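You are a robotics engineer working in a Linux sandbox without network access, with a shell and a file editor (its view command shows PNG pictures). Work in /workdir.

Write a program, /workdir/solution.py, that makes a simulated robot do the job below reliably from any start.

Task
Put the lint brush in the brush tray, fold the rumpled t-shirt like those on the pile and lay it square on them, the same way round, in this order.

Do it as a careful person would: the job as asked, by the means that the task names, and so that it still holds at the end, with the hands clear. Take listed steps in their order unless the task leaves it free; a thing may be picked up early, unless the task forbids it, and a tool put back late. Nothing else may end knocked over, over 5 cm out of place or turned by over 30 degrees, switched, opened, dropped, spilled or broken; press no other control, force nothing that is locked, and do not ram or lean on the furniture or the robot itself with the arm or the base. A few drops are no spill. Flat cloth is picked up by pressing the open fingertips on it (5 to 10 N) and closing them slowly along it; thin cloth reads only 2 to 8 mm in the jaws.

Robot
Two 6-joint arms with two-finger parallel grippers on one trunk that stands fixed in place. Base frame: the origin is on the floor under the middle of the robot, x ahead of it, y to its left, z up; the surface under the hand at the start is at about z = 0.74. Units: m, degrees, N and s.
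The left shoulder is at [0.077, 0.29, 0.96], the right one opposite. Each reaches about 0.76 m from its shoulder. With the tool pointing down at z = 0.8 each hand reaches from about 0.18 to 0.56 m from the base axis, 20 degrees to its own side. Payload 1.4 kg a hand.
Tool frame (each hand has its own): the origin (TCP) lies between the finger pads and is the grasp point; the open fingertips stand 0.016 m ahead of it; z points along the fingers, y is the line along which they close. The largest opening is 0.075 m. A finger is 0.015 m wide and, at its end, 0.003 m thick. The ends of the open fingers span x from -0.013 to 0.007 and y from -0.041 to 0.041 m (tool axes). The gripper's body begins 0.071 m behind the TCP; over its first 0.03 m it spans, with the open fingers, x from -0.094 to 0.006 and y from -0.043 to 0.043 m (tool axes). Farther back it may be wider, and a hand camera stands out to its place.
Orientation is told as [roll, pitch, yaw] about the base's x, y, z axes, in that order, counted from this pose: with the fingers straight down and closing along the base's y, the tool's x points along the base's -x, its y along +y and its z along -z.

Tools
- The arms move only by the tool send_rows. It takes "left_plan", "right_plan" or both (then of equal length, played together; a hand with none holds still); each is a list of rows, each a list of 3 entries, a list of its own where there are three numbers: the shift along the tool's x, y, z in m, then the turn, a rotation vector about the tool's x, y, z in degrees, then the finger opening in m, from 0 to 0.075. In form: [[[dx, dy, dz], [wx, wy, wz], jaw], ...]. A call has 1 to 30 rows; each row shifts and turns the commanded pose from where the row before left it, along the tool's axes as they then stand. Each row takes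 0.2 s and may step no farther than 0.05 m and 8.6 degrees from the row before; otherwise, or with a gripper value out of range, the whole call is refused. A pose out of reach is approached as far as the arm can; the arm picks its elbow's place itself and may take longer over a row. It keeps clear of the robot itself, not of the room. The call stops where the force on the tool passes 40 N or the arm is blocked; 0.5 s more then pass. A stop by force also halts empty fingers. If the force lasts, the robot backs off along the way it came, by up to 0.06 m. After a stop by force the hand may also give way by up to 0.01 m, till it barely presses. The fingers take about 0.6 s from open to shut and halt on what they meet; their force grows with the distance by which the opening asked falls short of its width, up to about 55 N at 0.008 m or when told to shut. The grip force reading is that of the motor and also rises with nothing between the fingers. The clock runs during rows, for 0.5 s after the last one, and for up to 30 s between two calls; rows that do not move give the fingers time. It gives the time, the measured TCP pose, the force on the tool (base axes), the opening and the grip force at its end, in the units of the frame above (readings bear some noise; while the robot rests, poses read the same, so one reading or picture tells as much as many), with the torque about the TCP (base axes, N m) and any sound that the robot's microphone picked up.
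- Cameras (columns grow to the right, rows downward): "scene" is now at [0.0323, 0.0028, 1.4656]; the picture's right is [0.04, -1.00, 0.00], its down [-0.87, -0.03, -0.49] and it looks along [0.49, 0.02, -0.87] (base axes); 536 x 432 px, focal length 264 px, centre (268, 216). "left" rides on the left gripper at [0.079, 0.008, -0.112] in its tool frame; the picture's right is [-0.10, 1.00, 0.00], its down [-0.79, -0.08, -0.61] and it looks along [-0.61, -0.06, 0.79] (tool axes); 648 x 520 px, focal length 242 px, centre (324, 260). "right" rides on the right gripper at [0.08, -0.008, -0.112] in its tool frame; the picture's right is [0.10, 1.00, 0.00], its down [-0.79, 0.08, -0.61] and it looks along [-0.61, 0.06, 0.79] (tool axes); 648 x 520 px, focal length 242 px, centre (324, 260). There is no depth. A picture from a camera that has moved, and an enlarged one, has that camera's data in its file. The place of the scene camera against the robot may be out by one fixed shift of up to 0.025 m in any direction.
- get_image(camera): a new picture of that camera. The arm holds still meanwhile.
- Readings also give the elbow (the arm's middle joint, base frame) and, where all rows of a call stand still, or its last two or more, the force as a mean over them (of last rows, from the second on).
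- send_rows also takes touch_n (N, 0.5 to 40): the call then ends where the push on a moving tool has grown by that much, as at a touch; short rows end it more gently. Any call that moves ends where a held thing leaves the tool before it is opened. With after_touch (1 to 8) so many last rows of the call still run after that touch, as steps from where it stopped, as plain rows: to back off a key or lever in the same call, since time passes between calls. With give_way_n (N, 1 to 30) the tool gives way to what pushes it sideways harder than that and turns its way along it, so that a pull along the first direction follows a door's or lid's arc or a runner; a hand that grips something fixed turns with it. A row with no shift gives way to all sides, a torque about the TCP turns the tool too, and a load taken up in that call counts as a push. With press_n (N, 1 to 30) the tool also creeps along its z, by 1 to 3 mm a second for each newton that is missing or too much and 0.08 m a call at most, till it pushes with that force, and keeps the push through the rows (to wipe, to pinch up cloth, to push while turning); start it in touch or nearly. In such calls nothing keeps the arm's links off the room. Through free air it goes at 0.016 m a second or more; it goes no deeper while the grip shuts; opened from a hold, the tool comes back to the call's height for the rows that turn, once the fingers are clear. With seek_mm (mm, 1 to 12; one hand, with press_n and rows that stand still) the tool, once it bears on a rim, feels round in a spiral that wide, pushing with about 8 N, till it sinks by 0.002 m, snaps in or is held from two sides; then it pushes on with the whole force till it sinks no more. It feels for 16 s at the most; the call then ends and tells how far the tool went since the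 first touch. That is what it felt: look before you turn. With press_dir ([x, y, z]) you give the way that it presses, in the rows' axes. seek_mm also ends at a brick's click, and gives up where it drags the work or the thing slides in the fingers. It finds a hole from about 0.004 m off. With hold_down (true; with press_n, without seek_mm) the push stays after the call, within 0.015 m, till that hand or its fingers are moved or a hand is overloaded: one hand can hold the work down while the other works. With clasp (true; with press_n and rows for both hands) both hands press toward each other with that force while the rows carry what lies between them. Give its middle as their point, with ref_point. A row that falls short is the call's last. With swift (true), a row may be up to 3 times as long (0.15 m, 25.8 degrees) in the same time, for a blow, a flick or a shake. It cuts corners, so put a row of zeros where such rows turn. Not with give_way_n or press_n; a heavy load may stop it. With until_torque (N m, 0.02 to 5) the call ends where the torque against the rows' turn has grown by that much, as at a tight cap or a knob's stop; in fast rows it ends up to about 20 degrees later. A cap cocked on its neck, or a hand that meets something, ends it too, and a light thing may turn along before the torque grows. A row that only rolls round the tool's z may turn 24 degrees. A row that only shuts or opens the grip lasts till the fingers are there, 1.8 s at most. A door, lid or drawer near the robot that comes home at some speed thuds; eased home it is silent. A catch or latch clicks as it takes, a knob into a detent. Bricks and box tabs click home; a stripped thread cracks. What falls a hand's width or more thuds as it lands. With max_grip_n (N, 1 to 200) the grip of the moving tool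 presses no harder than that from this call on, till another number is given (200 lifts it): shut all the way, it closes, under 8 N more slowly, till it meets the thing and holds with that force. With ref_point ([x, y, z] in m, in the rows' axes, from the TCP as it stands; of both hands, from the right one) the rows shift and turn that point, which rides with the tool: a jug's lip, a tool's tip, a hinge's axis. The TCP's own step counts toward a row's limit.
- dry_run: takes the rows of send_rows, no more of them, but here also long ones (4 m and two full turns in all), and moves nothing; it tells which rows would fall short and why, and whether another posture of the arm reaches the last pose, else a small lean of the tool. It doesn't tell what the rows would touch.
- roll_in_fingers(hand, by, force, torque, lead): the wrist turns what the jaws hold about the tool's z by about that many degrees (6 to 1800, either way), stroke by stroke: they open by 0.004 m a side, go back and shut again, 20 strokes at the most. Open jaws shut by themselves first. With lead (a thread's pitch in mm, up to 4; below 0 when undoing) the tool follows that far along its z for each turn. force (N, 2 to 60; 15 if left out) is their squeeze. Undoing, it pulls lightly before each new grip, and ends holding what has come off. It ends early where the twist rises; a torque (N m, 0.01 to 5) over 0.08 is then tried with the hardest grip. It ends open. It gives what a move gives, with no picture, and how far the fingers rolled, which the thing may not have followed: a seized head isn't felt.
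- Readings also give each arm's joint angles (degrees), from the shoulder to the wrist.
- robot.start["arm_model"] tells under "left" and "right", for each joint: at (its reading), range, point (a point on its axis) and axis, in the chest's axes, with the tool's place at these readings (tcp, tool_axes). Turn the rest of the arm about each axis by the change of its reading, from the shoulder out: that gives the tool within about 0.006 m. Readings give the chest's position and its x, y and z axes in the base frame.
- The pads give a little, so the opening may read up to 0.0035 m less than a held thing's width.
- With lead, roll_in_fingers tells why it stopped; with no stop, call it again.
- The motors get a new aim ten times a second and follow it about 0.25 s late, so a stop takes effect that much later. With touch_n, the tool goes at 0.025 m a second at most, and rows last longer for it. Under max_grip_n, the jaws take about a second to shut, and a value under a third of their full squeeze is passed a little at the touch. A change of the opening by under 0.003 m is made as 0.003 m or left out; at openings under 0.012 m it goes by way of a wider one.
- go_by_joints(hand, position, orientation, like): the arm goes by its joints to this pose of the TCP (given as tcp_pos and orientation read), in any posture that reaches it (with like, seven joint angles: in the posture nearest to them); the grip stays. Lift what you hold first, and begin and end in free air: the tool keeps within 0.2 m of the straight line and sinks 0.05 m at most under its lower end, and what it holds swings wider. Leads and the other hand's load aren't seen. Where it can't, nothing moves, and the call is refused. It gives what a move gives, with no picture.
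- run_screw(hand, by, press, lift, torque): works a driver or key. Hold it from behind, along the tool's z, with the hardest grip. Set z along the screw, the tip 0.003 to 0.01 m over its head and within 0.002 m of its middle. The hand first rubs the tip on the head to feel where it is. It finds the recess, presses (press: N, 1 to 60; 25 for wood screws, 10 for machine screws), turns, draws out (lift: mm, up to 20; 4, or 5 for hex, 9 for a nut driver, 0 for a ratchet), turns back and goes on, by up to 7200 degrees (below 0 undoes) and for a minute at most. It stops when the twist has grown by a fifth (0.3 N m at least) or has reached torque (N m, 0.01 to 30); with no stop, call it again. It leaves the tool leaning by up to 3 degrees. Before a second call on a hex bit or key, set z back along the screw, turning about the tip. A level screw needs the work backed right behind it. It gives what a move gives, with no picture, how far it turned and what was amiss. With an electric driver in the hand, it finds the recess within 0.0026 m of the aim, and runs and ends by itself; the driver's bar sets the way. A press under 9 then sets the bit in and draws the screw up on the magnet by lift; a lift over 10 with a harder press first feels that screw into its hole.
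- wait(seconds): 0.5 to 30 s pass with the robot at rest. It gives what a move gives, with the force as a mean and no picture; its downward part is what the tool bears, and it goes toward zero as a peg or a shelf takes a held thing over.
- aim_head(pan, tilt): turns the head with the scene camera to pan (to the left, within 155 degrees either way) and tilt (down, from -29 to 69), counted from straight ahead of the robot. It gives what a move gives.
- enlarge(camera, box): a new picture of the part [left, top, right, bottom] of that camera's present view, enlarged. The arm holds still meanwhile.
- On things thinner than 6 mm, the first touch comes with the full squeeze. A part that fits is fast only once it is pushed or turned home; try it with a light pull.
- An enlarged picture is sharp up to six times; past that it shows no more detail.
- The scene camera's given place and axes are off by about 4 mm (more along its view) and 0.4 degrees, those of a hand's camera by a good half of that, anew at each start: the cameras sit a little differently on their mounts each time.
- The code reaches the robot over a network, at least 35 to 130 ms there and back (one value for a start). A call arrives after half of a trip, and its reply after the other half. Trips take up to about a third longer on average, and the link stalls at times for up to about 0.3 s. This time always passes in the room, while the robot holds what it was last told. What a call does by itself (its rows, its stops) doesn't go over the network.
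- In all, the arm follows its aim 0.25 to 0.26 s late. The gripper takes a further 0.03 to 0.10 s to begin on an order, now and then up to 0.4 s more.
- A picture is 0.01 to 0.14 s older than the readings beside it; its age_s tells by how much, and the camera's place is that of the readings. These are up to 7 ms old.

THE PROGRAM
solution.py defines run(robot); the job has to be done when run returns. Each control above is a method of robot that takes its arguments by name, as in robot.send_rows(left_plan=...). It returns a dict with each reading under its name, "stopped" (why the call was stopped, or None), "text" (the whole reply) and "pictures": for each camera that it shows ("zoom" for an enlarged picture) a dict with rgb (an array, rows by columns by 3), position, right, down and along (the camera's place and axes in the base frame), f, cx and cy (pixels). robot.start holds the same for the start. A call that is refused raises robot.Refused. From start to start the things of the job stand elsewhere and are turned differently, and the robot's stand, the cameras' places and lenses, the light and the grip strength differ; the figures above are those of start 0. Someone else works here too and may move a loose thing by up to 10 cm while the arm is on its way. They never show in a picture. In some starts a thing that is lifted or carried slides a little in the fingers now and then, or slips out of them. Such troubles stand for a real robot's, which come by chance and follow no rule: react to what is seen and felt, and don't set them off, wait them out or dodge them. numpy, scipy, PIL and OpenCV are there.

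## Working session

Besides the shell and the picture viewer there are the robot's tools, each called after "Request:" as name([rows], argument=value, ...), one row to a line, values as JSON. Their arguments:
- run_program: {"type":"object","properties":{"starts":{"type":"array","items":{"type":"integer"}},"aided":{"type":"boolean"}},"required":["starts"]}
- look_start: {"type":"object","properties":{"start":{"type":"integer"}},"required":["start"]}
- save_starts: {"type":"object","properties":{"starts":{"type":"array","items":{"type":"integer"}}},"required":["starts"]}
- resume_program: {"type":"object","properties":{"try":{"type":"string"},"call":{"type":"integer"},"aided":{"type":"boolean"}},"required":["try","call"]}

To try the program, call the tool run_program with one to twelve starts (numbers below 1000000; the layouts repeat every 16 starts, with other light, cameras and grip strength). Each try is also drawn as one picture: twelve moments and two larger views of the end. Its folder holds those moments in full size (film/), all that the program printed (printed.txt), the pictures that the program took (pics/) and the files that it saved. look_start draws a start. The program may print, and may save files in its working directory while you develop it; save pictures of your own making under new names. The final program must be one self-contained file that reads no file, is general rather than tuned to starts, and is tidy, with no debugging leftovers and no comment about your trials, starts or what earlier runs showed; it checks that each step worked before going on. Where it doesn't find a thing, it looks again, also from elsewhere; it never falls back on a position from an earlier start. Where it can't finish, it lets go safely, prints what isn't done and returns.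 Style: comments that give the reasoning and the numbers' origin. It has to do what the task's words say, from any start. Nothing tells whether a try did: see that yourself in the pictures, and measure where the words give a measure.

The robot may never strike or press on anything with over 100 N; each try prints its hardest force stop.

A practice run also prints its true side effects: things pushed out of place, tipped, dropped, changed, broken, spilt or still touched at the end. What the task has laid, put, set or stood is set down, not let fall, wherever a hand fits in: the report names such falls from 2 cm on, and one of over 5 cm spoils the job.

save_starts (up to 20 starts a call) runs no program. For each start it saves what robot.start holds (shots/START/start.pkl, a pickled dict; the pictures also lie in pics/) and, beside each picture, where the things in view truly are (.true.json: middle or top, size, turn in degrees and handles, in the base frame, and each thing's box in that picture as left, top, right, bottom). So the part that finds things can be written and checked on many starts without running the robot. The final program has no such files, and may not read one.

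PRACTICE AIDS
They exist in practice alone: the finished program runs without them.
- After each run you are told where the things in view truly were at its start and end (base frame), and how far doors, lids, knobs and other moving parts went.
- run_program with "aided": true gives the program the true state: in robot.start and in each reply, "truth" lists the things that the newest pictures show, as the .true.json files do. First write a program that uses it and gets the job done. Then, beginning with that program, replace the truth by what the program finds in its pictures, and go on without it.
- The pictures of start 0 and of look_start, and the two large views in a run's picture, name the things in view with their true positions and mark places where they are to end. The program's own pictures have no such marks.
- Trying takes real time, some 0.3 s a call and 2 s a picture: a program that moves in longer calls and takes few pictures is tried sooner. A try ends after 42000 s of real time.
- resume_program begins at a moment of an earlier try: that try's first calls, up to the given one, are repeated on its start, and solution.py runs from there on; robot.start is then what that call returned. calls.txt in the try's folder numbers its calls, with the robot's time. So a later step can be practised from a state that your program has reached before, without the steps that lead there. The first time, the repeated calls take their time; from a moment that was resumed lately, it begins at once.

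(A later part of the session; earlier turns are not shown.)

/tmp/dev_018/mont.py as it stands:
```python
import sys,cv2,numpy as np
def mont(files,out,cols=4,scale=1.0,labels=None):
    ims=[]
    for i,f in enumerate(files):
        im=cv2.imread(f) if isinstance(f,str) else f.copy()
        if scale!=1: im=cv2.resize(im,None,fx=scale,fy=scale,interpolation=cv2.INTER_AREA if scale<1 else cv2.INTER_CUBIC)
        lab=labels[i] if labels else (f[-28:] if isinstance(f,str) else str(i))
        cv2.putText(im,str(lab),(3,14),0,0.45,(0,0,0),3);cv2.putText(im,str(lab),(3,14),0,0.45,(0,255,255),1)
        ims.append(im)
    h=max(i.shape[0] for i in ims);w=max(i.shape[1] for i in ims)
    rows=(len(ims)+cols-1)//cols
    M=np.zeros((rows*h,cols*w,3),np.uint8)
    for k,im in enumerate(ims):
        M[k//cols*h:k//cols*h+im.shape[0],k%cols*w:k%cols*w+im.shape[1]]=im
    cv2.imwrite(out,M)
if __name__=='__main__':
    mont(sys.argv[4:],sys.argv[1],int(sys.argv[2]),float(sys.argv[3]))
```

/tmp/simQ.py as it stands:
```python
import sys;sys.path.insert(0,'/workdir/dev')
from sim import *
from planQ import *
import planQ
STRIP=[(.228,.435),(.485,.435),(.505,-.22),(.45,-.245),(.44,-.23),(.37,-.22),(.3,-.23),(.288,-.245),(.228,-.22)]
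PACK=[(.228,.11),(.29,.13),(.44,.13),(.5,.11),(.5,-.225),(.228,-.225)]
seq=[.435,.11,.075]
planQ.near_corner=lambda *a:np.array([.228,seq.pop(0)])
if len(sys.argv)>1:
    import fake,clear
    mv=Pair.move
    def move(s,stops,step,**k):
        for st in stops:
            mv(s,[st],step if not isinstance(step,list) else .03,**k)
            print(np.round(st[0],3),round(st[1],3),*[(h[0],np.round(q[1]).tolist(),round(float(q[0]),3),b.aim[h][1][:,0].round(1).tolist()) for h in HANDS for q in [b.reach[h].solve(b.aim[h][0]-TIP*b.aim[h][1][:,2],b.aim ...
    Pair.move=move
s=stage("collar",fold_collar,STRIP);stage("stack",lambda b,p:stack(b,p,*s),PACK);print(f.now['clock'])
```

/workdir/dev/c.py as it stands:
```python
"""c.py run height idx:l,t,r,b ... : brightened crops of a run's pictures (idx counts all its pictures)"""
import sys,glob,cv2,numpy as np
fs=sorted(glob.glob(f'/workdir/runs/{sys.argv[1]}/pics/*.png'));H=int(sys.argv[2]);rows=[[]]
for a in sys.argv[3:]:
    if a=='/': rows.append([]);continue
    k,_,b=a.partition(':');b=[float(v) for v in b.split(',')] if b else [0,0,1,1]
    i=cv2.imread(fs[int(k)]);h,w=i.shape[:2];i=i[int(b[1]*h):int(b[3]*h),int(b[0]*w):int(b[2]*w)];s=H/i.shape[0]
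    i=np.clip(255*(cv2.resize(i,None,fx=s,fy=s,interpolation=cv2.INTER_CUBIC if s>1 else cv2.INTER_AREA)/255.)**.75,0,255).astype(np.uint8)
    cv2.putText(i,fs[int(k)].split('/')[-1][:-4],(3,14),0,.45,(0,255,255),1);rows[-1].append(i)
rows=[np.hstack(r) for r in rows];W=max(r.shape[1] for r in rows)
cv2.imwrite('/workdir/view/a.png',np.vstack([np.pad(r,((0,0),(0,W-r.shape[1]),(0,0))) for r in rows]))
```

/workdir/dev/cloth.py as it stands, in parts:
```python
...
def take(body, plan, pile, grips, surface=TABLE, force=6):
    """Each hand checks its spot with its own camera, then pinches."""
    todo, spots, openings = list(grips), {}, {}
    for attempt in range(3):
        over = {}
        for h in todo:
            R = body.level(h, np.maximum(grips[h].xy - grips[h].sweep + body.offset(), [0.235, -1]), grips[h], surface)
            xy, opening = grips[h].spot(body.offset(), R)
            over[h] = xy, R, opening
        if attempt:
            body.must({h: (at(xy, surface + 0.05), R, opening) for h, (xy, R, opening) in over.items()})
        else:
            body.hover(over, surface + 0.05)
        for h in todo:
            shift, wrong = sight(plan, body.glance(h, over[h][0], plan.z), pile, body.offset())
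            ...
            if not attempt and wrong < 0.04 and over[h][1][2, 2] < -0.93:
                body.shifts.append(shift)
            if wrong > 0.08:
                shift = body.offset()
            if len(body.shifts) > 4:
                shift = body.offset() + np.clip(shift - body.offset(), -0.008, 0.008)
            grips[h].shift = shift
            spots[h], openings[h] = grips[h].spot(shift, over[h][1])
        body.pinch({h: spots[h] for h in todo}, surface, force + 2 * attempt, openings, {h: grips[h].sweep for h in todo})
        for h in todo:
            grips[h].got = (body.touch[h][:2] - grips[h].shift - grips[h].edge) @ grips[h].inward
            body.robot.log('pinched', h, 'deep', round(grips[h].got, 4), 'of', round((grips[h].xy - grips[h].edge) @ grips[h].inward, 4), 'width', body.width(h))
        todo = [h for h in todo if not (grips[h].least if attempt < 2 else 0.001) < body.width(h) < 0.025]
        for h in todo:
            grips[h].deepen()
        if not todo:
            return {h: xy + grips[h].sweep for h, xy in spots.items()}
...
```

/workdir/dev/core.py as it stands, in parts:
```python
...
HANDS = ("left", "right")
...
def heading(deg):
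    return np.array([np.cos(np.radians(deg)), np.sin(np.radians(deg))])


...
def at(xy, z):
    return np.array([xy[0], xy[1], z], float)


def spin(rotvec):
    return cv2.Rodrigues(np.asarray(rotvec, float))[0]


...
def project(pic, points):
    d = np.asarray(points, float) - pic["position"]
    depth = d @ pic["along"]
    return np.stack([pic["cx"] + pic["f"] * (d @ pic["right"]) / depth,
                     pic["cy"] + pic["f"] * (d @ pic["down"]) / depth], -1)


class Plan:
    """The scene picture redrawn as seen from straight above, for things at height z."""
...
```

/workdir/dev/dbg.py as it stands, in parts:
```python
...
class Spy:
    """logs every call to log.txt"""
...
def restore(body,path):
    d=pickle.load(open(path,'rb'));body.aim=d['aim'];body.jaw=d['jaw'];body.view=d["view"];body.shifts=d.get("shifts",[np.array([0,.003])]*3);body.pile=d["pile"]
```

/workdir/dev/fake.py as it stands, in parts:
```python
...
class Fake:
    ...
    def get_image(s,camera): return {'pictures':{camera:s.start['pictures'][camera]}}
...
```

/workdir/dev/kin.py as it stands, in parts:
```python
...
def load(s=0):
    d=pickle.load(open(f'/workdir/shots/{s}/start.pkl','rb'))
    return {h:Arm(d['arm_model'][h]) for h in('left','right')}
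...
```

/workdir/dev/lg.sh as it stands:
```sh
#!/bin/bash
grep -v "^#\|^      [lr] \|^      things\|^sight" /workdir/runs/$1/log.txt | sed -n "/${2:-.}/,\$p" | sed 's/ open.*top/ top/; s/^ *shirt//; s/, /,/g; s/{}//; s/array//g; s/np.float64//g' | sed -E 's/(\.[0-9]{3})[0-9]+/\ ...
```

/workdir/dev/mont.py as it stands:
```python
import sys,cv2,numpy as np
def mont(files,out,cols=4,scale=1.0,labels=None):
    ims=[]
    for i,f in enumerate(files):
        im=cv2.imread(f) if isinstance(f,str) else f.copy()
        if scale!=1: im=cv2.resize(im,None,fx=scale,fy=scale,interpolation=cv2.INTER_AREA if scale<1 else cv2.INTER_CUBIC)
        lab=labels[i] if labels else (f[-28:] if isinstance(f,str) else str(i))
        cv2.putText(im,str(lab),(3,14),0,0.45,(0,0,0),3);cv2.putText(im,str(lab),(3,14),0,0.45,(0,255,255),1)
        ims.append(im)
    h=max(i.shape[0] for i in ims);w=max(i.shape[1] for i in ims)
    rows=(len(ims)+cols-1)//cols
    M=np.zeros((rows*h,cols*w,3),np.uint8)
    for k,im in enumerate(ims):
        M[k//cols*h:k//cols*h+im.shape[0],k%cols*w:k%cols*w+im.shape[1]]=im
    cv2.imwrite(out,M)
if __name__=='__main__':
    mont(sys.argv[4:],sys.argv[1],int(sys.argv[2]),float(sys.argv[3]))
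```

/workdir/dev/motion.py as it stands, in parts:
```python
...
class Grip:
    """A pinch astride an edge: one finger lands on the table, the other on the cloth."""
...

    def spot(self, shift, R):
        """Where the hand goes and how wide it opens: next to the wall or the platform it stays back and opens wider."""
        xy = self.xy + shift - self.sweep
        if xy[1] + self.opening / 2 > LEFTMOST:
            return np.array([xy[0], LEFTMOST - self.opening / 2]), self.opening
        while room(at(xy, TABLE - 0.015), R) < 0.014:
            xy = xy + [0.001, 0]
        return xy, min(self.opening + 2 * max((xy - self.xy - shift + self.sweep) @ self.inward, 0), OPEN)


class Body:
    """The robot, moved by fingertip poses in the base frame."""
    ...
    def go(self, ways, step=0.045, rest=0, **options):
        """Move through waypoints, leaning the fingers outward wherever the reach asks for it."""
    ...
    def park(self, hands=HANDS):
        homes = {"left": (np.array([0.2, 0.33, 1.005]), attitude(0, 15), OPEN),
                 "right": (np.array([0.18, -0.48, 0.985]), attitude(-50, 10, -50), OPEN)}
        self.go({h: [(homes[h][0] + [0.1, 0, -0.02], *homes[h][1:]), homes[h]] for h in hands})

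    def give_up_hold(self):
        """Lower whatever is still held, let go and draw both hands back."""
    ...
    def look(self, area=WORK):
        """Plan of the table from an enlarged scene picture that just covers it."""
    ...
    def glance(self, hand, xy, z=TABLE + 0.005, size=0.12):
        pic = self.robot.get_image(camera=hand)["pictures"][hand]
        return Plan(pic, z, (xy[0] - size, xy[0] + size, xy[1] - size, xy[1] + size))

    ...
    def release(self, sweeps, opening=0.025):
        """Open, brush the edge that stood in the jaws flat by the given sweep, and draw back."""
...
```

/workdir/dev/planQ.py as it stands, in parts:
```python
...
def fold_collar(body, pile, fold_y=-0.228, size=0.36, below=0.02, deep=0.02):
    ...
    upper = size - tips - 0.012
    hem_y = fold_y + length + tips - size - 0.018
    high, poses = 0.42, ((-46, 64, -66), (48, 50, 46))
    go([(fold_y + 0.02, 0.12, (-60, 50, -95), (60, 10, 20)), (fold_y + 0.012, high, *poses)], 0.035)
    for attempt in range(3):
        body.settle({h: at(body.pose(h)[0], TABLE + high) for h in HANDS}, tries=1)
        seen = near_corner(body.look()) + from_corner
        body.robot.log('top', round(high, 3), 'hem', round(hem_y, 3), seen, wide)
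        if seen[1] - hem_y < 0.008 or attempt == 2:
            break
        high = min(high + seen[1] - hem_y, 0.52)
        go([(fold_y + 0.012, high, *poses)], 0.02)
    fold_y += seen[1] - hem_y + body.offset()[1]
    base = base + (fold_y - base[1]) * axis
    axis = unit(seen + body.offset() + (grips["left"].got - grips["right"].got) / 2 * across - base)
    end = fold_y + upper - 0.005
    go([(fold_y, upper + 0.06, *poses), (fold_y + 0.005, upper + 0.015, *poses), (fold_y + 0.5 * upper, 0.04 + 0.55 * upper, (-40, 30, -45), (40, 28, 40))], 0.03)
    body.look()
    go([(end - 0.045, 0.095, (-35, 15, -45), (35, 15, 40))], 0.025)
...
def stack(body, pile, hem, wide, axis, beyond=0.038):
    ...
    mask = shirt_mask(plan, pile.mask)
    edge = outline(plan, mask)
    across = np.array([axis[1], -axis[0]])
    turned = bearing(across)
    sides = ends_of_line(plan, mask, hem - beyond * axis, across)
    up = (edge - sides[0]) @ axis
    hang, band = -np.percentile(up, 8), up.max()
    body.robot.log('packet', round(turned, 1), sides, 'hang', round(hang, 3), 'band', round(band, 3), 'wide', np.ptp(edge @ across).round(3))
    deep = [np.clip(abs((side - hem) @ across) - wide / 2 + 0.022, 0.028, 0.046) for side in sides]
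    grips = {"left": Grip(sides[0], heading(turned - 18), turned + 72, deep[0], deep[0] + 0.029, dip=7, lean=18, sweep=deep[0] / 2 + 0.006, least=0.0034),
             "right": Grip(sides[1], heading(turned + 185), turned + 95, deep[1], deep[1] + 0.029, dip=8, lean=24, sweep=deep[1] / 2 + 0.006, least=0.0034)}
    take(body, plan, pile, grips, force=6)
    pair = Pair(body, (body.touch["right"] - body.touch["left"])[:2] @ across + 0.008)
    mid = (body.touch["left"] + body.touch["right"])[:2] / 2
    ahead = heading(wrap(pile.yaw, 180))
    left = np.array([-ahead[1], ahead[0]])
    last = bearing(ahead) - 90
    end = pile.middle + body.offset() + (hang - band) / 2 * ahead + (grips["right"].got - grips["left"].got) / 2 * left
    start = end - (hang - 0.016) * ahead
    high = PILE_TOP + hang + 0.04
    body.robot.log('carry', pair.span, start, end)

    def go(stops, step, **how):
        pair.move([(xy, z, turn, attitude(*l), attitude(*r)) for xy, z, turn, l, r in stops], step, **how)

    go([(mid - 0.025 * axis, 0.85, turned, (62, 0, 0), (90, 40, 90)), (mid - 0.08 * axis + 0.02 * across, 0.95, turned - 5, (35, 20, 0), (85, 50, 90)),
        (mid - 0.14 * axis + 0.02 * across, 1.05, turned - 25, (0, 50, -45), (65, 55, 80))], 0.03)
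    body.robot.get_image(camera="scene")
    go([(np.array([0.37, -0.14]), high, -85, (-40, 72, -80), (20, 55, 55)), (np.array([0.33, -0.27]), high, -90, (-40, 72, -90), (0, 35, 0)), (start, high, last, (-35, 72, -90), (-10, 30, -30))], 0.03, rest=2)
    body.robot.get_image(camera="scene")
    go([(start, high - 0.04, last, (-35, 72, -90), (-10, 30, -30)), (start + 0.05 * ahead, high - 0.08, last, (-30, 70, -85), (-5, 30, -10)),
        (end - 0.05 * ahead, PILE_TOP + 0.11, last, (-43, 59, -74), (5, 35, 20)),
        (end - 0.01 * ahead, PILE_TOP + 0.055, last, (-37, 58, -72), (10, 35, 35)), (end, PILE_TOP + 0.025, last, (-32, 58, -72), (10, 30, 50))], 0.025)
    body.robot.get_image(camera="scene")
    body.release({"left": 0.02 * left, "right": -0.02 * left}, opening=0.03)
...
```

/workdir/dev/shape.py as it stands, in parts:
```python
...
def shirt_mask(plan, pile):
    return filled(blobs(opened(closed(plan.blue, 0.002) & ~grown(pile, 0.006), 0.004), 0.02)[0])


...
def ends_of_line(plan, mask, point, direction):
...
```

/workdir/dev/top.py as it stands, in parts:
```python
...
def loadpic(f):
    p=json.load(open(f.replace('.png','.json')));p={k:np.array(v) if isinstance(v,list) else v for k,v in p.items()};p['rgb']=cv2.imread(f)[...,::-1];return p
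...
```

View /workdir/view/a.png

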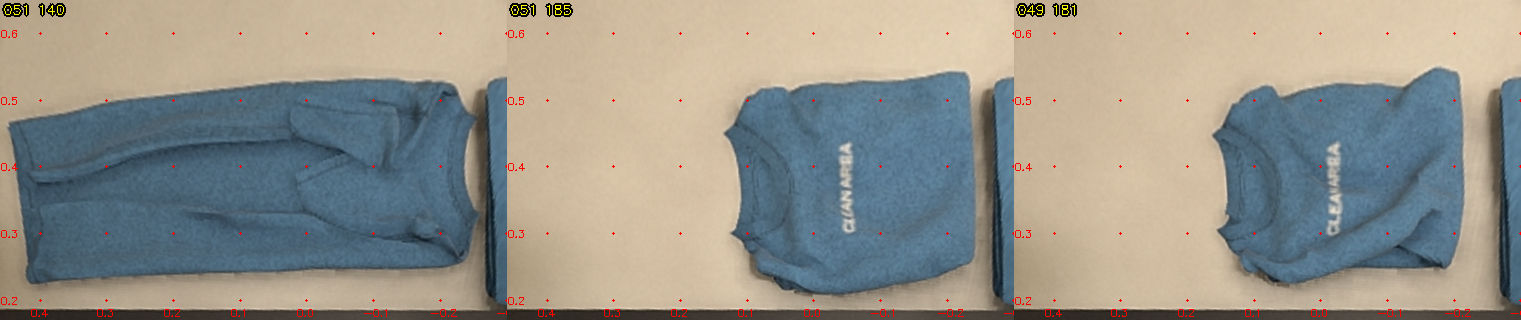

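```bash
cd /workdir/dev; python3 - <<'E'
s=open('cloth.py').read()
s=s.replace("{h: grips[h].sweep for h in todo})","{h: grips[h].rest(spots[h]) for h in todo})").replace("[0.235, -1]","[0.228, -1]")
open('cloth.py','w').write(s)
s=open('motion.py').read()
s=s.replace('''    def spot(self, shift, R):''','''    def rest(self, spot):
        """The way that the hand still has to go inward while it closes."""
        return self.inward * max((self.xy + self.shift - spot) @ self.inward, 0.001) if np.any(self.sweep) else self.sweep

    def spot(self, shift, R):''')
open('motion.py','w').write(s)
s=open('planQ.py').read()
s=s.replace("heading(turned - 18), turned + 72, deep[0], deep[0] + 0.029, dip=7, lean=18","heading(-20), 70, deep[0], deep[0] + 0.029, dip=15, lean=32")
s=s.replace("heading(turned + 185), turned + 95, deep[1], deep[1] + 0.029, dip=8, lean=24","heading(172), 82, deep[1], deep[1] + 0.029, dip=18, lean=30")
s=s.replace("- wide / 2 + 0.022, 0.028, 0.046)","- wide / 2 + 0.02, 0.026, 0.05)")
s=s.replace("(85, 50, 90)),\n        (mid","(85, 50, 90))], 0.03)\n    body.look()\n    body.glance('left', mid), body.glance('right', mid)\n    go([(mid")
s=s.replace("if seen[1] - hem_y < 0.008 or","if seen[1] - hem_y < 0.012 or").replace("high + seen[1] - hem_y,","high + 0.7 * (seen[1] - hem_y),")
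open('planQ.py','w').write(s)
E
python3 /tmp/simQ.py; grep -A2 "^#\(4[3-9]\|5[0-4]\) send" ../runs/051_start4/log.txt | grep "^      [lr]" | cut -c7-100 | sed 's/ g [0-9.]*//g; s/, /,/g' | grep ^r
```

```text
[ 0.35925879 -0.40008081] 0.35367617797851564 0.28262661743164064 0.4373640716075897
-- collar from call 1
-- stack from call 29
88.8
r [0.5029,0.0184,0.7844] [9.5,-41.7,91.3] F [-0.4,-1.3,2.6] w 0.0678
r [0.4977,0.015,0.7701] [10.4,-41.4,90.8] F [4.2,1.8,0.2] w 0.0678
r [0.4993,0.0134,0.7752] [10.5,-41.5,90.7] F [-8.8,-2.5,0.2] w 0.0678
r [0.5034,0.0146,0.7681] [9.4,-41.9,91.4] F [-11.4,-4.3,4.3] w 0.0678
r [0.4902,0.0187,0.7671] [7.2,-44.1,92.1] F [7.8,-0.1,6.9] w 0.0498
r [0.477,0.0205,0.7676] [7.0,-44.9,92.7] F [0.4,-2.1,7.2] w 0.0309
r [0.4675,0.0219,0.7686] [7.5,-45.6,92.5] F [2.1,-2.8,8.4] w 0.0129
r [0.4661,0.0233,0.7684] [7.8,-45.7,92.4] F [2.4,-1.0,8.5] w 0.0042
r [0.4458,0.0138,0.7953] [12.9,-41.6,89.3] F [-1.1,0.3,-2.8] w 0.0042
r [0.4866,-0.1786,1.06] [13.9,-56.0,60.3] F [4.9,0.1,0.2] w 0.0042
```

Request:
resume_program(try="048_start4", call=112, aided=true)

```text
start 4: the program ran to its end; ended at 326 s after 87 calls; force stops 1, the hardest at 40 N; side effects: none; picture: runs/052_start4/film.png
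truly, at the start (base frame, m): lint brush middle [0.328, 0.245, 0.752], turned -20.0 degrees; cleanroom t-shirt middle [0.451, -0.041, 0.754], its own corners (two of the hem, then the upper outer ends) [[0.212, 0.164, 0.742], [0.201, -0.19, 0.764], [0.577, -0.237, 0.743], [0.594, 0.231, 0.747]], the middle of its top edge [0.597, -0.049, 0.77], 44% lying open; folded cleanroom t-shirt middle [0.367, -0.396, 0.769], turned -89.0 degrees; folded cleanroom t-shirt middle [0.385, -0.403, 0.749], turned -91.0 degrees
truly, at the end (base frame, m): lint brush middle [0.739, -0.35, 0.756], turned -102.0 degrees; brush tray top [0.735, -0.345, 0.744], turned -103.0 degrees; cleanroom t-shirt middle [0.349, -0.4, 0.796], its own corners (two of the hem, then the upper outer ends) [[0.443, -0.381, 0.798], [0.444, -0.434, 0.794], [0.334, -0.449, 0.784], [0.445, -0.352, 0.809]], the middle of its top edge [0.493, -0.357, 0.781], 28% lying open; folded cleanroom t-shirt middle [0.367, -0.396, 0.769], turned -89.0 degrees; folded cleanroom t-shirt middle [0.385, -0.402, 0.749], turned -91.0 degrees
```

```bash
cd /workdir; dev/lg.sh 052_start4 "^top"| grep -v "top 0.[89][0-9]* $\|top 1.2"; dev/lg.sh 052_start4 | tail -4; grep "STOP\|!!" runs/052_start4/log.txt | cut -c1-250; python3 dev/c.py 052_start4 300 -12 -8:.2,.2,.8,.9 -7 -6 / -5:.2,.2,.8,.8 -4:.3,.2,1,1 -3:.4,.3,1,.8 -1
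```

```text
top 0.42 hem 0.082 [0.371 0.122] 0.245
top 0.448 hem 0.082 [0.371 0.076] 0.245
 [[0.352,0.058,0.745],[0.402,0.065,0.749],[0.392,-0.043,0.745],[0.324,0.034,0.749]] neck [0.358,0.134,0.742] top 0.793 
S (([0.371,0.076]),(0.245),([-0.043, 0.999]))
== state packet after call 59
 [[0.352,0.058,0.745],[0.402,0.065,0.749],[0.392,-0.043,0.745],[0.324,0.034,0.749]] neck [0.358,0.134,0.742] top 0.793 
packet 2.5 (([0.197,0.030]),([0.504,0.044])) hang 0.255 band 0.113 wide 0.33
pinched left deep 0.055 of 0.05 width 0.009
pinched right deep 0.043 of 0.028 width 0.004
carry 0.223 [ 0.191 -0.403 ] [ 0.430 -0.401]
 [[0.373,-0.016,0.951],[0.422,-0.024,0.931],[0.412,-0.057,0.851],[0.339,-0.023,0.941]] neck [0.383,0.045,0.941] top 1.028 
 [[0.378,-0.073,1.057],[0.427,-0.095,1.037],[0.417,-0.123,0.946],[0.345,-0.069,1.046]] neck [0.402,-0.014,1.042] top 1.113 
 [[0.217,-0.367,1.071],[0.214,-0.432,1.065],[0.186,-0.441,0.966],[0.209,-0.339,1.071]] neck [0.272,-0.362,1.056] top 1.109 
== state done after call 85
 [[0.217,-0.367,1.071],[0.214,-0.432,1.065],[0.186,-0.441,0.966],[0.209,-0.339,1.071]] neck [0.272,-0.362,1.056] top 1.109 
 [[0.443,-0.376,0.821],[0.441,-0.438,0.807],[0.334,-0.449,0.784],[0.429,-0.348,0.833]] neck [0.492,-0.363,0.808] top 0.875 
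== state done after call 85
 [[0.443,-0.381,0.798],[0.444,-0.434,0.794],[0.334,-0.449,0.784],[0.445,-0.352,0.809]] neck [0.493,-0.357,0.781] top 0.834 
#67 send_rows {'left_plan': 2, 'right_plan': 2} t=296.3 real=1044 STOP stopped in row 2 (left hand): the force on the tool passed its limit at 40 N (the readings are from after the stop); the commanded pose is now the measured one
```

View /workdir/view/a.png

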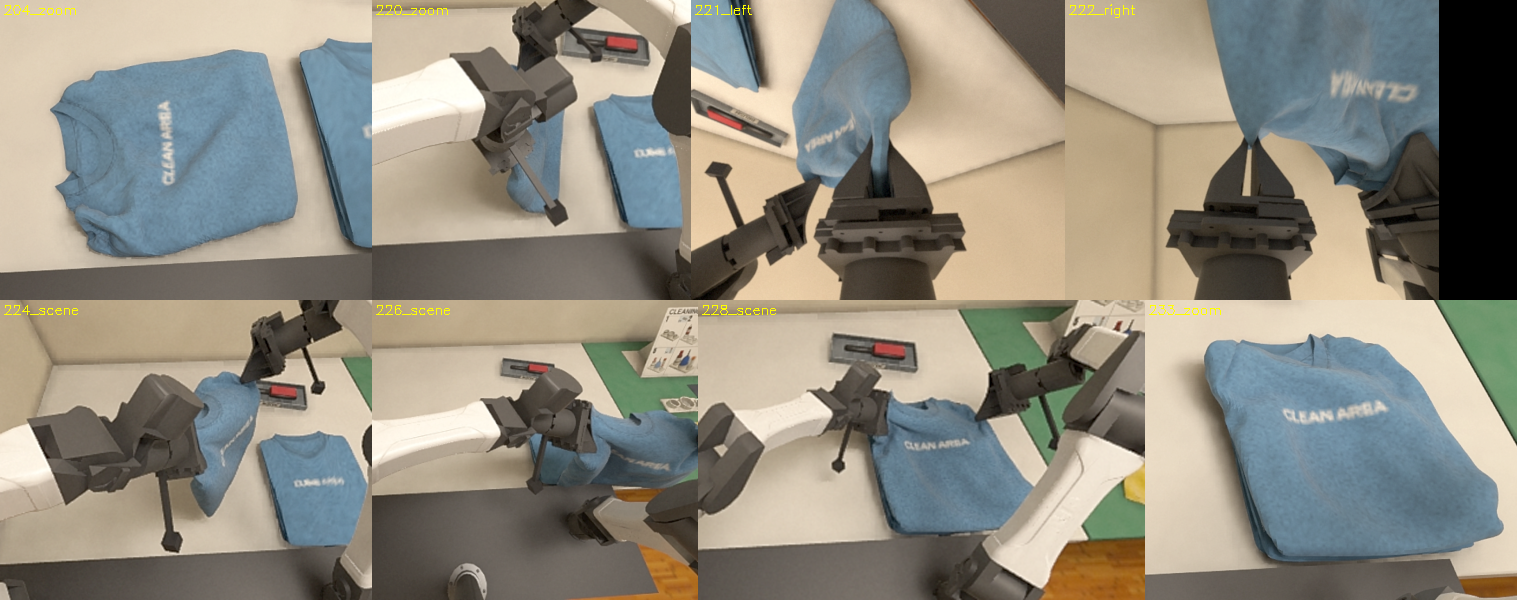

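```bash
cd /workdir; grep "^pinched\|^sight" runs/052_start4/log.txt; sed -n '/^#61 /,/^#74 /p' runs/052_start4/log.txt | grep -v "things\|shirt\|sight" | sed 's/ g [0-9.]*//g; s/, /,/g; s/send_rows//; s/real=.*//; s/_plan//g; s/^ *//' | cut -c1-90; cd dev; python3 fin.py 2 .001 052_start4 051_start4
```

```text
sight left [ 0.269 -0.205] [-0.007 -0.002] 0.002
pinched left deep 0.0256 of 0.02 width 0.0057
sight right [ 0.508 -0.19 ] [-0.015  0.003] 0.026
pinched right deep 0.0255 of 0.02 width 0.0
sight right [ 0.502 -0.187] [-0.015  0.003] 0.023
pinched right deep 0.0348 of 0.027 width 0.0018
sight right [ 0.495 -0.185] [-0.019  0.001] 0.021
pinched right deep 0.0435 of 0.034 width 0.0021
sight left [0.244 0.014] [-0.007 -0.004] 0.019
sight right [0.476 0.048] [-0.002  0.017] 0.039
pinched left deep 0.0553 of 0.05 width 0.0093
pinched right deep 0.0436 of 0.0285 width 0.0042
#61  {'left': 24,'right': 24} t=292.6 
l [0.2289,0.0353,0.8217] [-18.8,33.3,59.4] F [2.2,1.1,3.5] w 0.075
r [0.4969,0.0366,0.8116] [23.1,-39.8,66.6] F [-13.2,-6.9,0.1] w 0.0579
#62 get_image {'camera': 'left'} t=None 
#63 get_image {'camera': 'right'} t=None 
#64  {'left': 2,'right': 2} t=293.7 
l [0.2276,0.045,0.7829] [-18.4,32.9,60.0] F [0.0,-1.5,4.4] w 0.075
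r [0.5016,0.0346,0.7899] [22.5,-40.2,67.0] F [-0.5,-0.1,2.5] w 0.0579
#65  {'right': 1} t=294.4 
r [0.4967,0.0272,0.774] [23.5,-39.2,66.2] F [3.7,2.9,1.0] w 0.0579
#66  {'right': 1} t=295.2 
r [0.4983,0.0281,0.7793] [23.3,-39.4,66.3] F [-6.6,-2.4,-1.1] w 0.0579
#67  {'left': 2,'right': 2} t=296.3 
l [0.2262,0.0456,0.7742] [-17.9,33.3,60.2] F [-0.8,0.3,0.8] w 0.075
r [0.4986,0.029,0.7744] [23.4,-39.5,66.3] F [0.3,0.1,-1.1] w 0.0579
#68  {'left': 7,'right': 7,'press_n': 6,'press_dir': [0.05777329545320848,-0.0328886855807
l [0.2425,0.0346,0.7724] [-16.4,34.1,60.7] F [-2.2,0.2,2.8] w 0.0543
r [0.4947,0.0412,0.7713] [20.6,-41.0,66.6] F [9.2,-0.2,2.5] w 0.045
#69  {'left': 3,'right': 3} t=299.4 
l [0.2438,0.0333,0.772] [-19.0,33.5,59.4] F [2.0,0.7,2.4] w 0.0336
r [0.48,0.048,0.7692] [19.0,-41.8,67.9] F [7.6,-1.8,3.7] w 0.0297
#70  {'left': 3,'right': 3} t=300.6 
l [0.2457,0.0318,0.7725] [-20.6,33.5,58.7] F [0.7,1.1,4.1] w 0.015
r [0.4645,0.0565,0.77] [20.9,-42.2,67.3] F [-0.5,-3.3,5.3] w 0.0135
#71  {'left': 3,'right': 3} t=302.6 
l [0.2464,0.0297,0.7738] [-21.4,34.0,58.2] F [0.4,1.5,4.4] w 0.0096
r [0.4619,0.0593,0.7708] [21.8,-42.8,67.3] F [2.7,-0.2,3.4] w 0.0042
#72  {'left': 2,'right': 2} t=304.1 
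l [0.2367,0.0375,0.8304] [-17.5,33.1,60.5] F [-0.7,0.2,-3.1] w 0.0093
r [0.4445,0.0499,0.8085] [25.2,-38.8,65.2] F [0.2,-0.2,-3.3] w 0.0042
pinched left deep 0.0553 of 0.05 width 0.0093
pinched right deep 0.0436 of 0.0285 width 0.0042
carry 0.22338745840997795 [ 0.19134519 -0.4034054 ] [ 0.43041392 -0.40158045]
#73  {'left': 10,'right': 10} t=306.7 
l [0.2609,-0.0284,0.961] [-11.6,-16.1,38.2] F [-1.7,3.8,-4.6] w 0.009
r [0.4869,-0.0595,0.9588] [8.5,-48.1,80.1] F [5.5,2.2,0.2] w 0.0039
#74 enlarge {'camera': 'scene','box': [95,133,479,321]} t=None 
```

View /workdir/view/a.png

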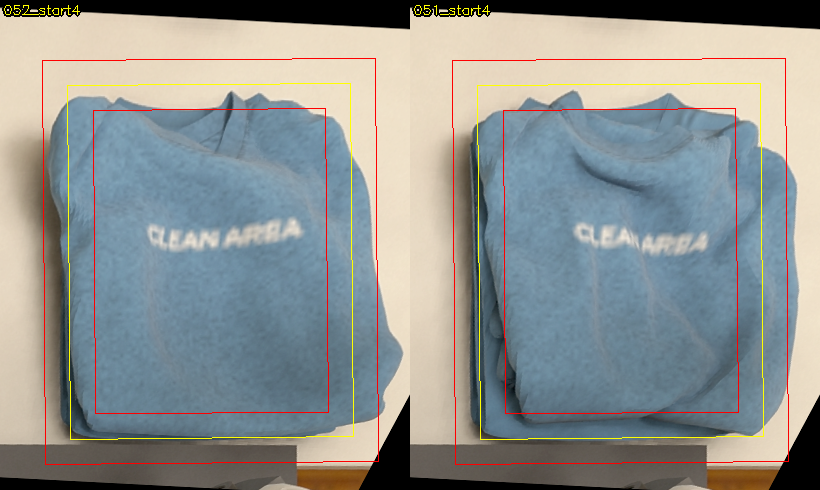

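```bash
cd /workdir/dev; ls ../shots | tr '\n' ' '; cat > /tmp/tilt.py <<'E'
import sys,json,glob,pickle;sys.path.insert(0,'/workdir/dev')
from core import *
from scipy.optimize import least_squares
def corners(t):
    if 'foot_top_z' in t: c=np.array(t['centre']);s=t['size'];zs=t['foot_top_z']
    else: return None
    return np.array([at(c[:2]+a*s[0]/2*heading(t['yaw'])+b*s[1]/2*heading(t['yaw']+90),z) for a in(-1,1) for b in(-1,1) for z in zs])
def fit(pic,things):
    T=[(corners(t),np.array(t['box'])) for t in things if corners(t) is not None and 'box' in t]
    def res(x):
        R=spin(x[:3]);p=dict(pic,position=pic['position']+x[3:],**{k:R@pic[k] for k in('right','down','along')});o=[]
        for c,b in T:
            uv=project(p,c);m=np.r_[uv.min(0),uv.max(0)];ok=(b>2)&(b<[645,517,645,517]);o+=list((m-b)[ok])
        return np.r_[o,x[3:]/.004]
    r=least_squares(res,np.zeros(6),loss='soft_l1',f_scale=2);return np.degrees(r.x[:3]).round(1),(r.x[3:]*1000).round(),len(r.fun)-3,round(np.abs(r.fun).mean(),1)
if __name__=='__main__':
  for s in range(10):
    S=pickle.load(open(f'/workdir/shots/{s}/start.pkl','rb'));o=[]
    for h in HANDS:
        o+=fit({k:np.array(v) for k,v in S['pictures'][h].items()},json.load(open(glob.glob(f'/workdir/shots/{s}/pics/*{h}*.true.json')[0]))['things'])
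    print(s,*o)
E
python3 /tmp/tilt.py; ls ../runs/052_start4/pics | head -5; cat sights.py | head -12
```

```text
0 1 10 11 12 13 14 15 2 3 4 5 6 7 8 9 0 [ -0.9 -29.5  -4.2] [ -77.  117. -175.] 10 13.5 [-5.2  2.2 -1. ] [  0.   8. 109.] 11 26.0
1 [-8.5  6.6 -1.7] [42. 36. 94.] 11 12.3 [-7.   3.2 -0.4] [  0.   2. 129.] 11 23.6
2 [-3.2  2.6 -1.5] [-2. 74.  4.] 10 14.2 [-14.1   5.   -5. ] [ -3.  82. 140.] 8 41.7
3 [-4.  33.2 -0.7] [238.  40.  90.] 11 10.7 [-7.   3.2 -2. ] [ 2. 36. 80.] 9 34.6
4 [-7.8 36.1 -0.6] [274.  69.  40.] 11 10.0 [-14.    3.4   1.6] [-1. 52. 76.] 9 26.6
5 [-12.4  27.6   9.2] [205. 104.  48.] 11 11.6 [-9.9  2.7  3.3] [  5.  45. 105.] 10 25.4
6 [-5.2 -0.6 -4. ] [-5. 87. -3.] 10 13.7 [-11.7   8.   -1.4] [ -0.  84. 156.] 9 26.3
7 [-2.6  1.9 -0.9] [ 3. 43. -3.] 14 13.0 [-20.3  12.   -7.4] [  3. 157. 158.] 12 31.1
8 [  3.2 -31.5  -2.1] [-100.   68. -175.] 10 11.4 [-15.4   9.2  -5.9] [ -2.  67. 202.] 8 37.0
9 [-3.6 -0.5 -2.2] [-5. 48.  1.] 10 10.2 [-7.6  2.1  1.9] [  3.  51. 109.] 10 26.5
140_zoom.json
140_zoom.png
142_left.json
142_left.png
155_right.json
"""sights.py out cols run:start,... : replay every sight() of the given tries and draw the overlay"""
import sys,re,glob,pickle,os
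from top import loadpic
from mont import mont
from shape import *
def cases(d):
    pics={k:sorted(glob.glob(f'{d}/pics/*_{k}.png')) for k in('zoom','left','right')}
    for k in('left','right'): pics[k]=[p for p in pics[k] if not os.path.basename(p).startswith('000')]
    n=dict(zoom=-1,left=-1,right=-1);st=sorted(glob.glob(d+'/state_*.pkl'))
    pile=[p for p in(pickle.load(open(s,'rb'))['pile'] for s in st) if p is not None]
    if not pile: return
    for l in open(d+'/log.txt'):
```

```bash
cd /workdir/dev; cat > /tmp/tilt.py <<'E'
import sys,json,glob,pickle;sys.path.insert(0,'/workdir/dev')
from core import *
from top import loadpic
from scipy.optimize import least_squares
LSD=cv2.createLineSegmentDetector()
def manhattan(pic):
    """rotation that makes long straight edges parallel to the base axes"""
    g=cv2.cvtColor(np.ascontiguousarray(pic['rgb']),cv2.COLOR_RGB2GRAY);L=LSD.detect(g)[0].reshape(-1,4);ln=np.hypot(L[:,0]-L[:,2],L[:,1]-L[:,3])
    m=(L[:,:2]+L[:,2:])/2;ok=(ln>45)&~((m[:,1]>200)&(np.abs(m[:,0]-324)<165));L,ln=L[ok],ln[ok]
    ray=lambda u,v:pic['along']+((u-pic['cx'])/pic['f'])[:,None]*pic['right']+((v-pic['cy'])/pic['f'])[:,None]*pic['down']
    n=np.cross(ray(L[:,0],L[:,1]),ray(L[:,2],L[:,3]));n/=np.linalg.norm(n,axis=1)[:,None];x=np.zeros(3)
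    for s in(.08,.04,.02,.01):
        x=least_squares(lambda x:np.r_[np.abs(n@spin(x).T).min(1)*np.sqrt(ln/100),.1*x],x+1e-4,loss='cauchy',f_scale=s).x
    e=np.abs(n@spin(x).T);return np.degrees(x).round(1),[int(ln[e[:,k]<.012].sum()) for k in range(3)]
if __name__=='__main__':
  for s in range(8):
    S=pickle.load(open(f'/workdir/shots/{s}/start.pkl','rb'))
    print(s,*[manhattan({k:np.array(v) for k,v in S['pictures'][h].items()}) for h in HANDS+('scene',)])
  for f in sorted(glob.glob('/workdir/runs/052_start4/pics/*t.png')): print(f[-13:],*manhattan(loadpic(f)))
E
python3 /tmp/tilt.py | sed 's/array//g'
```

```text
0 (([ 1.9, -1.1,  0. ]), [405, 57, 56]) (([-1.6, -0.8, -1.3]), [886, 1021, 211]) (([ 26.6, -34. ,  20.1]), [358, 77, 0])
1 (([ 2.6, -2.4, -1. ]), [780, 1315, 196]) (([ 1.5,  2.3, -1.4]), [784, 1736, 99]) (([ 23. , -17.6, -20.1]), [350, 66, 0])
2 (([3.2, 0.7, 1.1]), [643, 280, 0]) (([-1.6, -1. , -0.8]), [802, 47, 54]) (([  0. , -13. ,   0.3]), [0, 402, 235])
3 (([ 3.3, -3.6, -2.1]), [388, 1136, 81]) (([ 0.9,  3. , -1.6]), [765, 61, 67]) (([ -5.5, -13.5,  -9.4]), [301, 161, 0])
4 (([ 3.7, -1.8, -1. ]), [793, 1286, 138]) (([0.7, 1.9, 0.9]), [531, 322, 53]) (([ -9.2, -17.3,  23.8]), [160, 280, 54])
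5 (([-0.5, -3.1,  5.9]), [311, 1591, 1375]) (([ 0.1, -1.6,  3.5]), [603, 367, 58]) (([ -8.4, -16.4,  19.6]), [319, 373, 0])
6 (([ 1.8, -1.2,  0.3]), [755, 177, 50]) (([-0.2,  0.6,  1.4]), [1244, 112, 224]) (([-44.1,  46.8, -13.8]), [0, 128, 207])
7 (([-0.2, -0. , -0.1]), [550, 549, 0]) (([-1.3,  1.1, -5.7]), [790, 342, 0]) (([ -0.5, -23. ,  -0.1]), [160, 379, 54])
/142_left.png [ 0.5 -1.   0.6] [153, 620, 0]
155_right.png [-6.7  3.8  9.6] [62, 474, 0]
167_right.png [-6.6  3.5  9.5] [53, 433, 0]
176_right.png [-6.6  3.6  9.6] [46, 399, 0]
/207_left.png [ 5.  -0.7 -0.4] [592, 920, 74]
208_right.png [-2.5 14.6  2.1] [173, 467, 0]
/221_left.png [-2.6 -2.8 -0.6] [357, 886, 0]
222_right.png [-4.6  4.6  0.9] [157, 83, 178]
```

```bash
cd /workdir; sed -n '1,2p;169,173p' runs/052_start4/calls.txt | cut -c1-100; cat > solution.py <<'E'
import sys;sys.path.insert(0,'/workdir/dev')
from planQ import *
import dbg,traceback
def run(robot):
    robot=dbg.Spy(robot);b=Body(robot);dbg.restore(b,'/workdir/runs/052_start4/state_packet.pkl');pile=b.pile
    play,ps=b.play,b.press_shut;on=[False,False]
    def play2(t,**k):
        if on[0] and 'press_n' in k:
            still={h:[(*b.aim[h],b.jaw[h])]*(10 if on[1] else 4) for h in t}
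            play(still,**k,**(dict(give_way_n=2) if on[1] else {}))
            for h in t: robot.get_image(camera=h)
        r=play(t,**k)
        if on[0]:
            for h in t: robot.get_image(camera=h)
        return r
    def ps2(*a,**k):
        on[0]=True;ps(*a,lift=.055,**k);on[0]=False
    b.play,b.press_shut=play2,ps2
    for y,dip,force,give in((.025,9,6,False),(-.07,9,14,False),(-.15,9,12,True)):
      try:
        plan=b.look();plan=Plan(plan.pic,TABLE+.012,plan.area);s=ends_of_line(plan,shirt_mask(plan,pile.mask),y*Y,X);on[1]=give
        g={"left":Grip(s[0],heading(-20),70,.045,.074,dip=dip+3,lean=32,sweep=.028),"right":Grip(s[1],heading(175),85,.04,.069,dip=dip,lean=24,sweep=.026)}
        if y<0: del g['left']
        take(b,plan,pile,g,force=force);robot.get_image(camera='scene')
        b.go({h:(at(b.touch[h],TABLE+.015),None,None) for h in g});b.release({h:-.025*g[h].inward for h in g});b.park()
      except Exception as e: print(repr(e),traceback.format_exc().split('\n')[-6:-3]);b.give_up_hold()
    b.look()
E
```

```text
1 1.1 s aim_head
2 1.2 s get_image
169 283.1 s send_rows
170 287.1 s send_rows
171 287.1 s enlarge
172 287.2 s enlarge
173 292.6 s send_rows
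```

Request:
resume_program(try="052_start4", call=170, aided=true)

```text
start 4: the program ran to its end; ended at 358 s after 55 calls; force stops 0; side effects: none; picture: runs/053_start4/film.png
truly, at the start (base frame, m): lint brush middle [0.328, 0.245, 0.752], turned -20.0 degrees; cleanroom t-shirt middle [0.451, -0.041, 0.754], its own corners (two of the hem, then the upper outer ends) [[0.212, 0.164, 0.742], [0.201, -0.19, 0.764], [0.577, -0.237, 0.743], [0.594, 0.231, 0.747]], the middle of its top edge [0.597, -0.049, 0.77], 44% lying open; folded cleanroom t-shirt middle [0.367, -0.396, 0.769], turned -89.0 degrees; folded cleanroom t-shirt middle [0.385, -0.403, 0.749], turned -91.0 degrees
truly, at the end (base frame, m): lint brush middle [0.739, -0.35, 0.756], turned -102.0 degrees; brush tray top [0.735, -0.345, 0.744], turned -103.0 degrees; cleanroom t-shirt middle [0.365, -0.045, 0.754], its own corners (two of the hem, then the upper outer ends) [[0.352, 0.059, 0.745], [0.403, 0.066, 0.749], [0.393, -0.041, 0.745], [0.324, 0.034, 0.749]], the middle of its top edge [0.36, 0.134, 0.742], 29% lying open; folded cleanroom t-shirt middle [0.367, -0.396, 0.769], turned -89.0 degrees; folded cleanroom t-shirt middle [0.385, -0.403, 0.749], turned -91.0 degrees
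Trouble('a pose was out of reach') ['    self.must(ways)', '    ~~~~~~~~~^^^^^^', '  File "/workdir/dev/motion.py", line 107, in must']
```

```bash
cd /workdir; grep "^pinched\|^sight" runs/053_start4/log.txt; grep "STOP\|!!" runs/053_start4/log.txt | cut -c1-50; ls runs/053_start4/pics | grep png | tr '\n' ' '
```

```text
sight right [ 0.478 -0.067] [-0.004 -0.001] 0.015
pinched right deep 0.0371 of 0.04 width 0.0069
sight right [ 0.494 -0.147] [-0.008  0.007] 0.02
pinched right deep 0.0391 of 0.04 width 0.0042
#2 send_rows {'left_plan': 25, 'right_plan': 25} t
#20 send_rows {'right_plan': 3} t=319.2 real=155 S
205_zoom.png 212_zoom.png 214_right.png 220_right.png 223_right.png 225_right.png 227_right.png 229_right.png 231_right.png 232_scene.png 236_zoom.png 238_right.png 245_right.png 247_right.png 249_right.png 251_right.png 253_right.png 255_right.png 257_right.png 258_scene.png 262_zoom.png 
```

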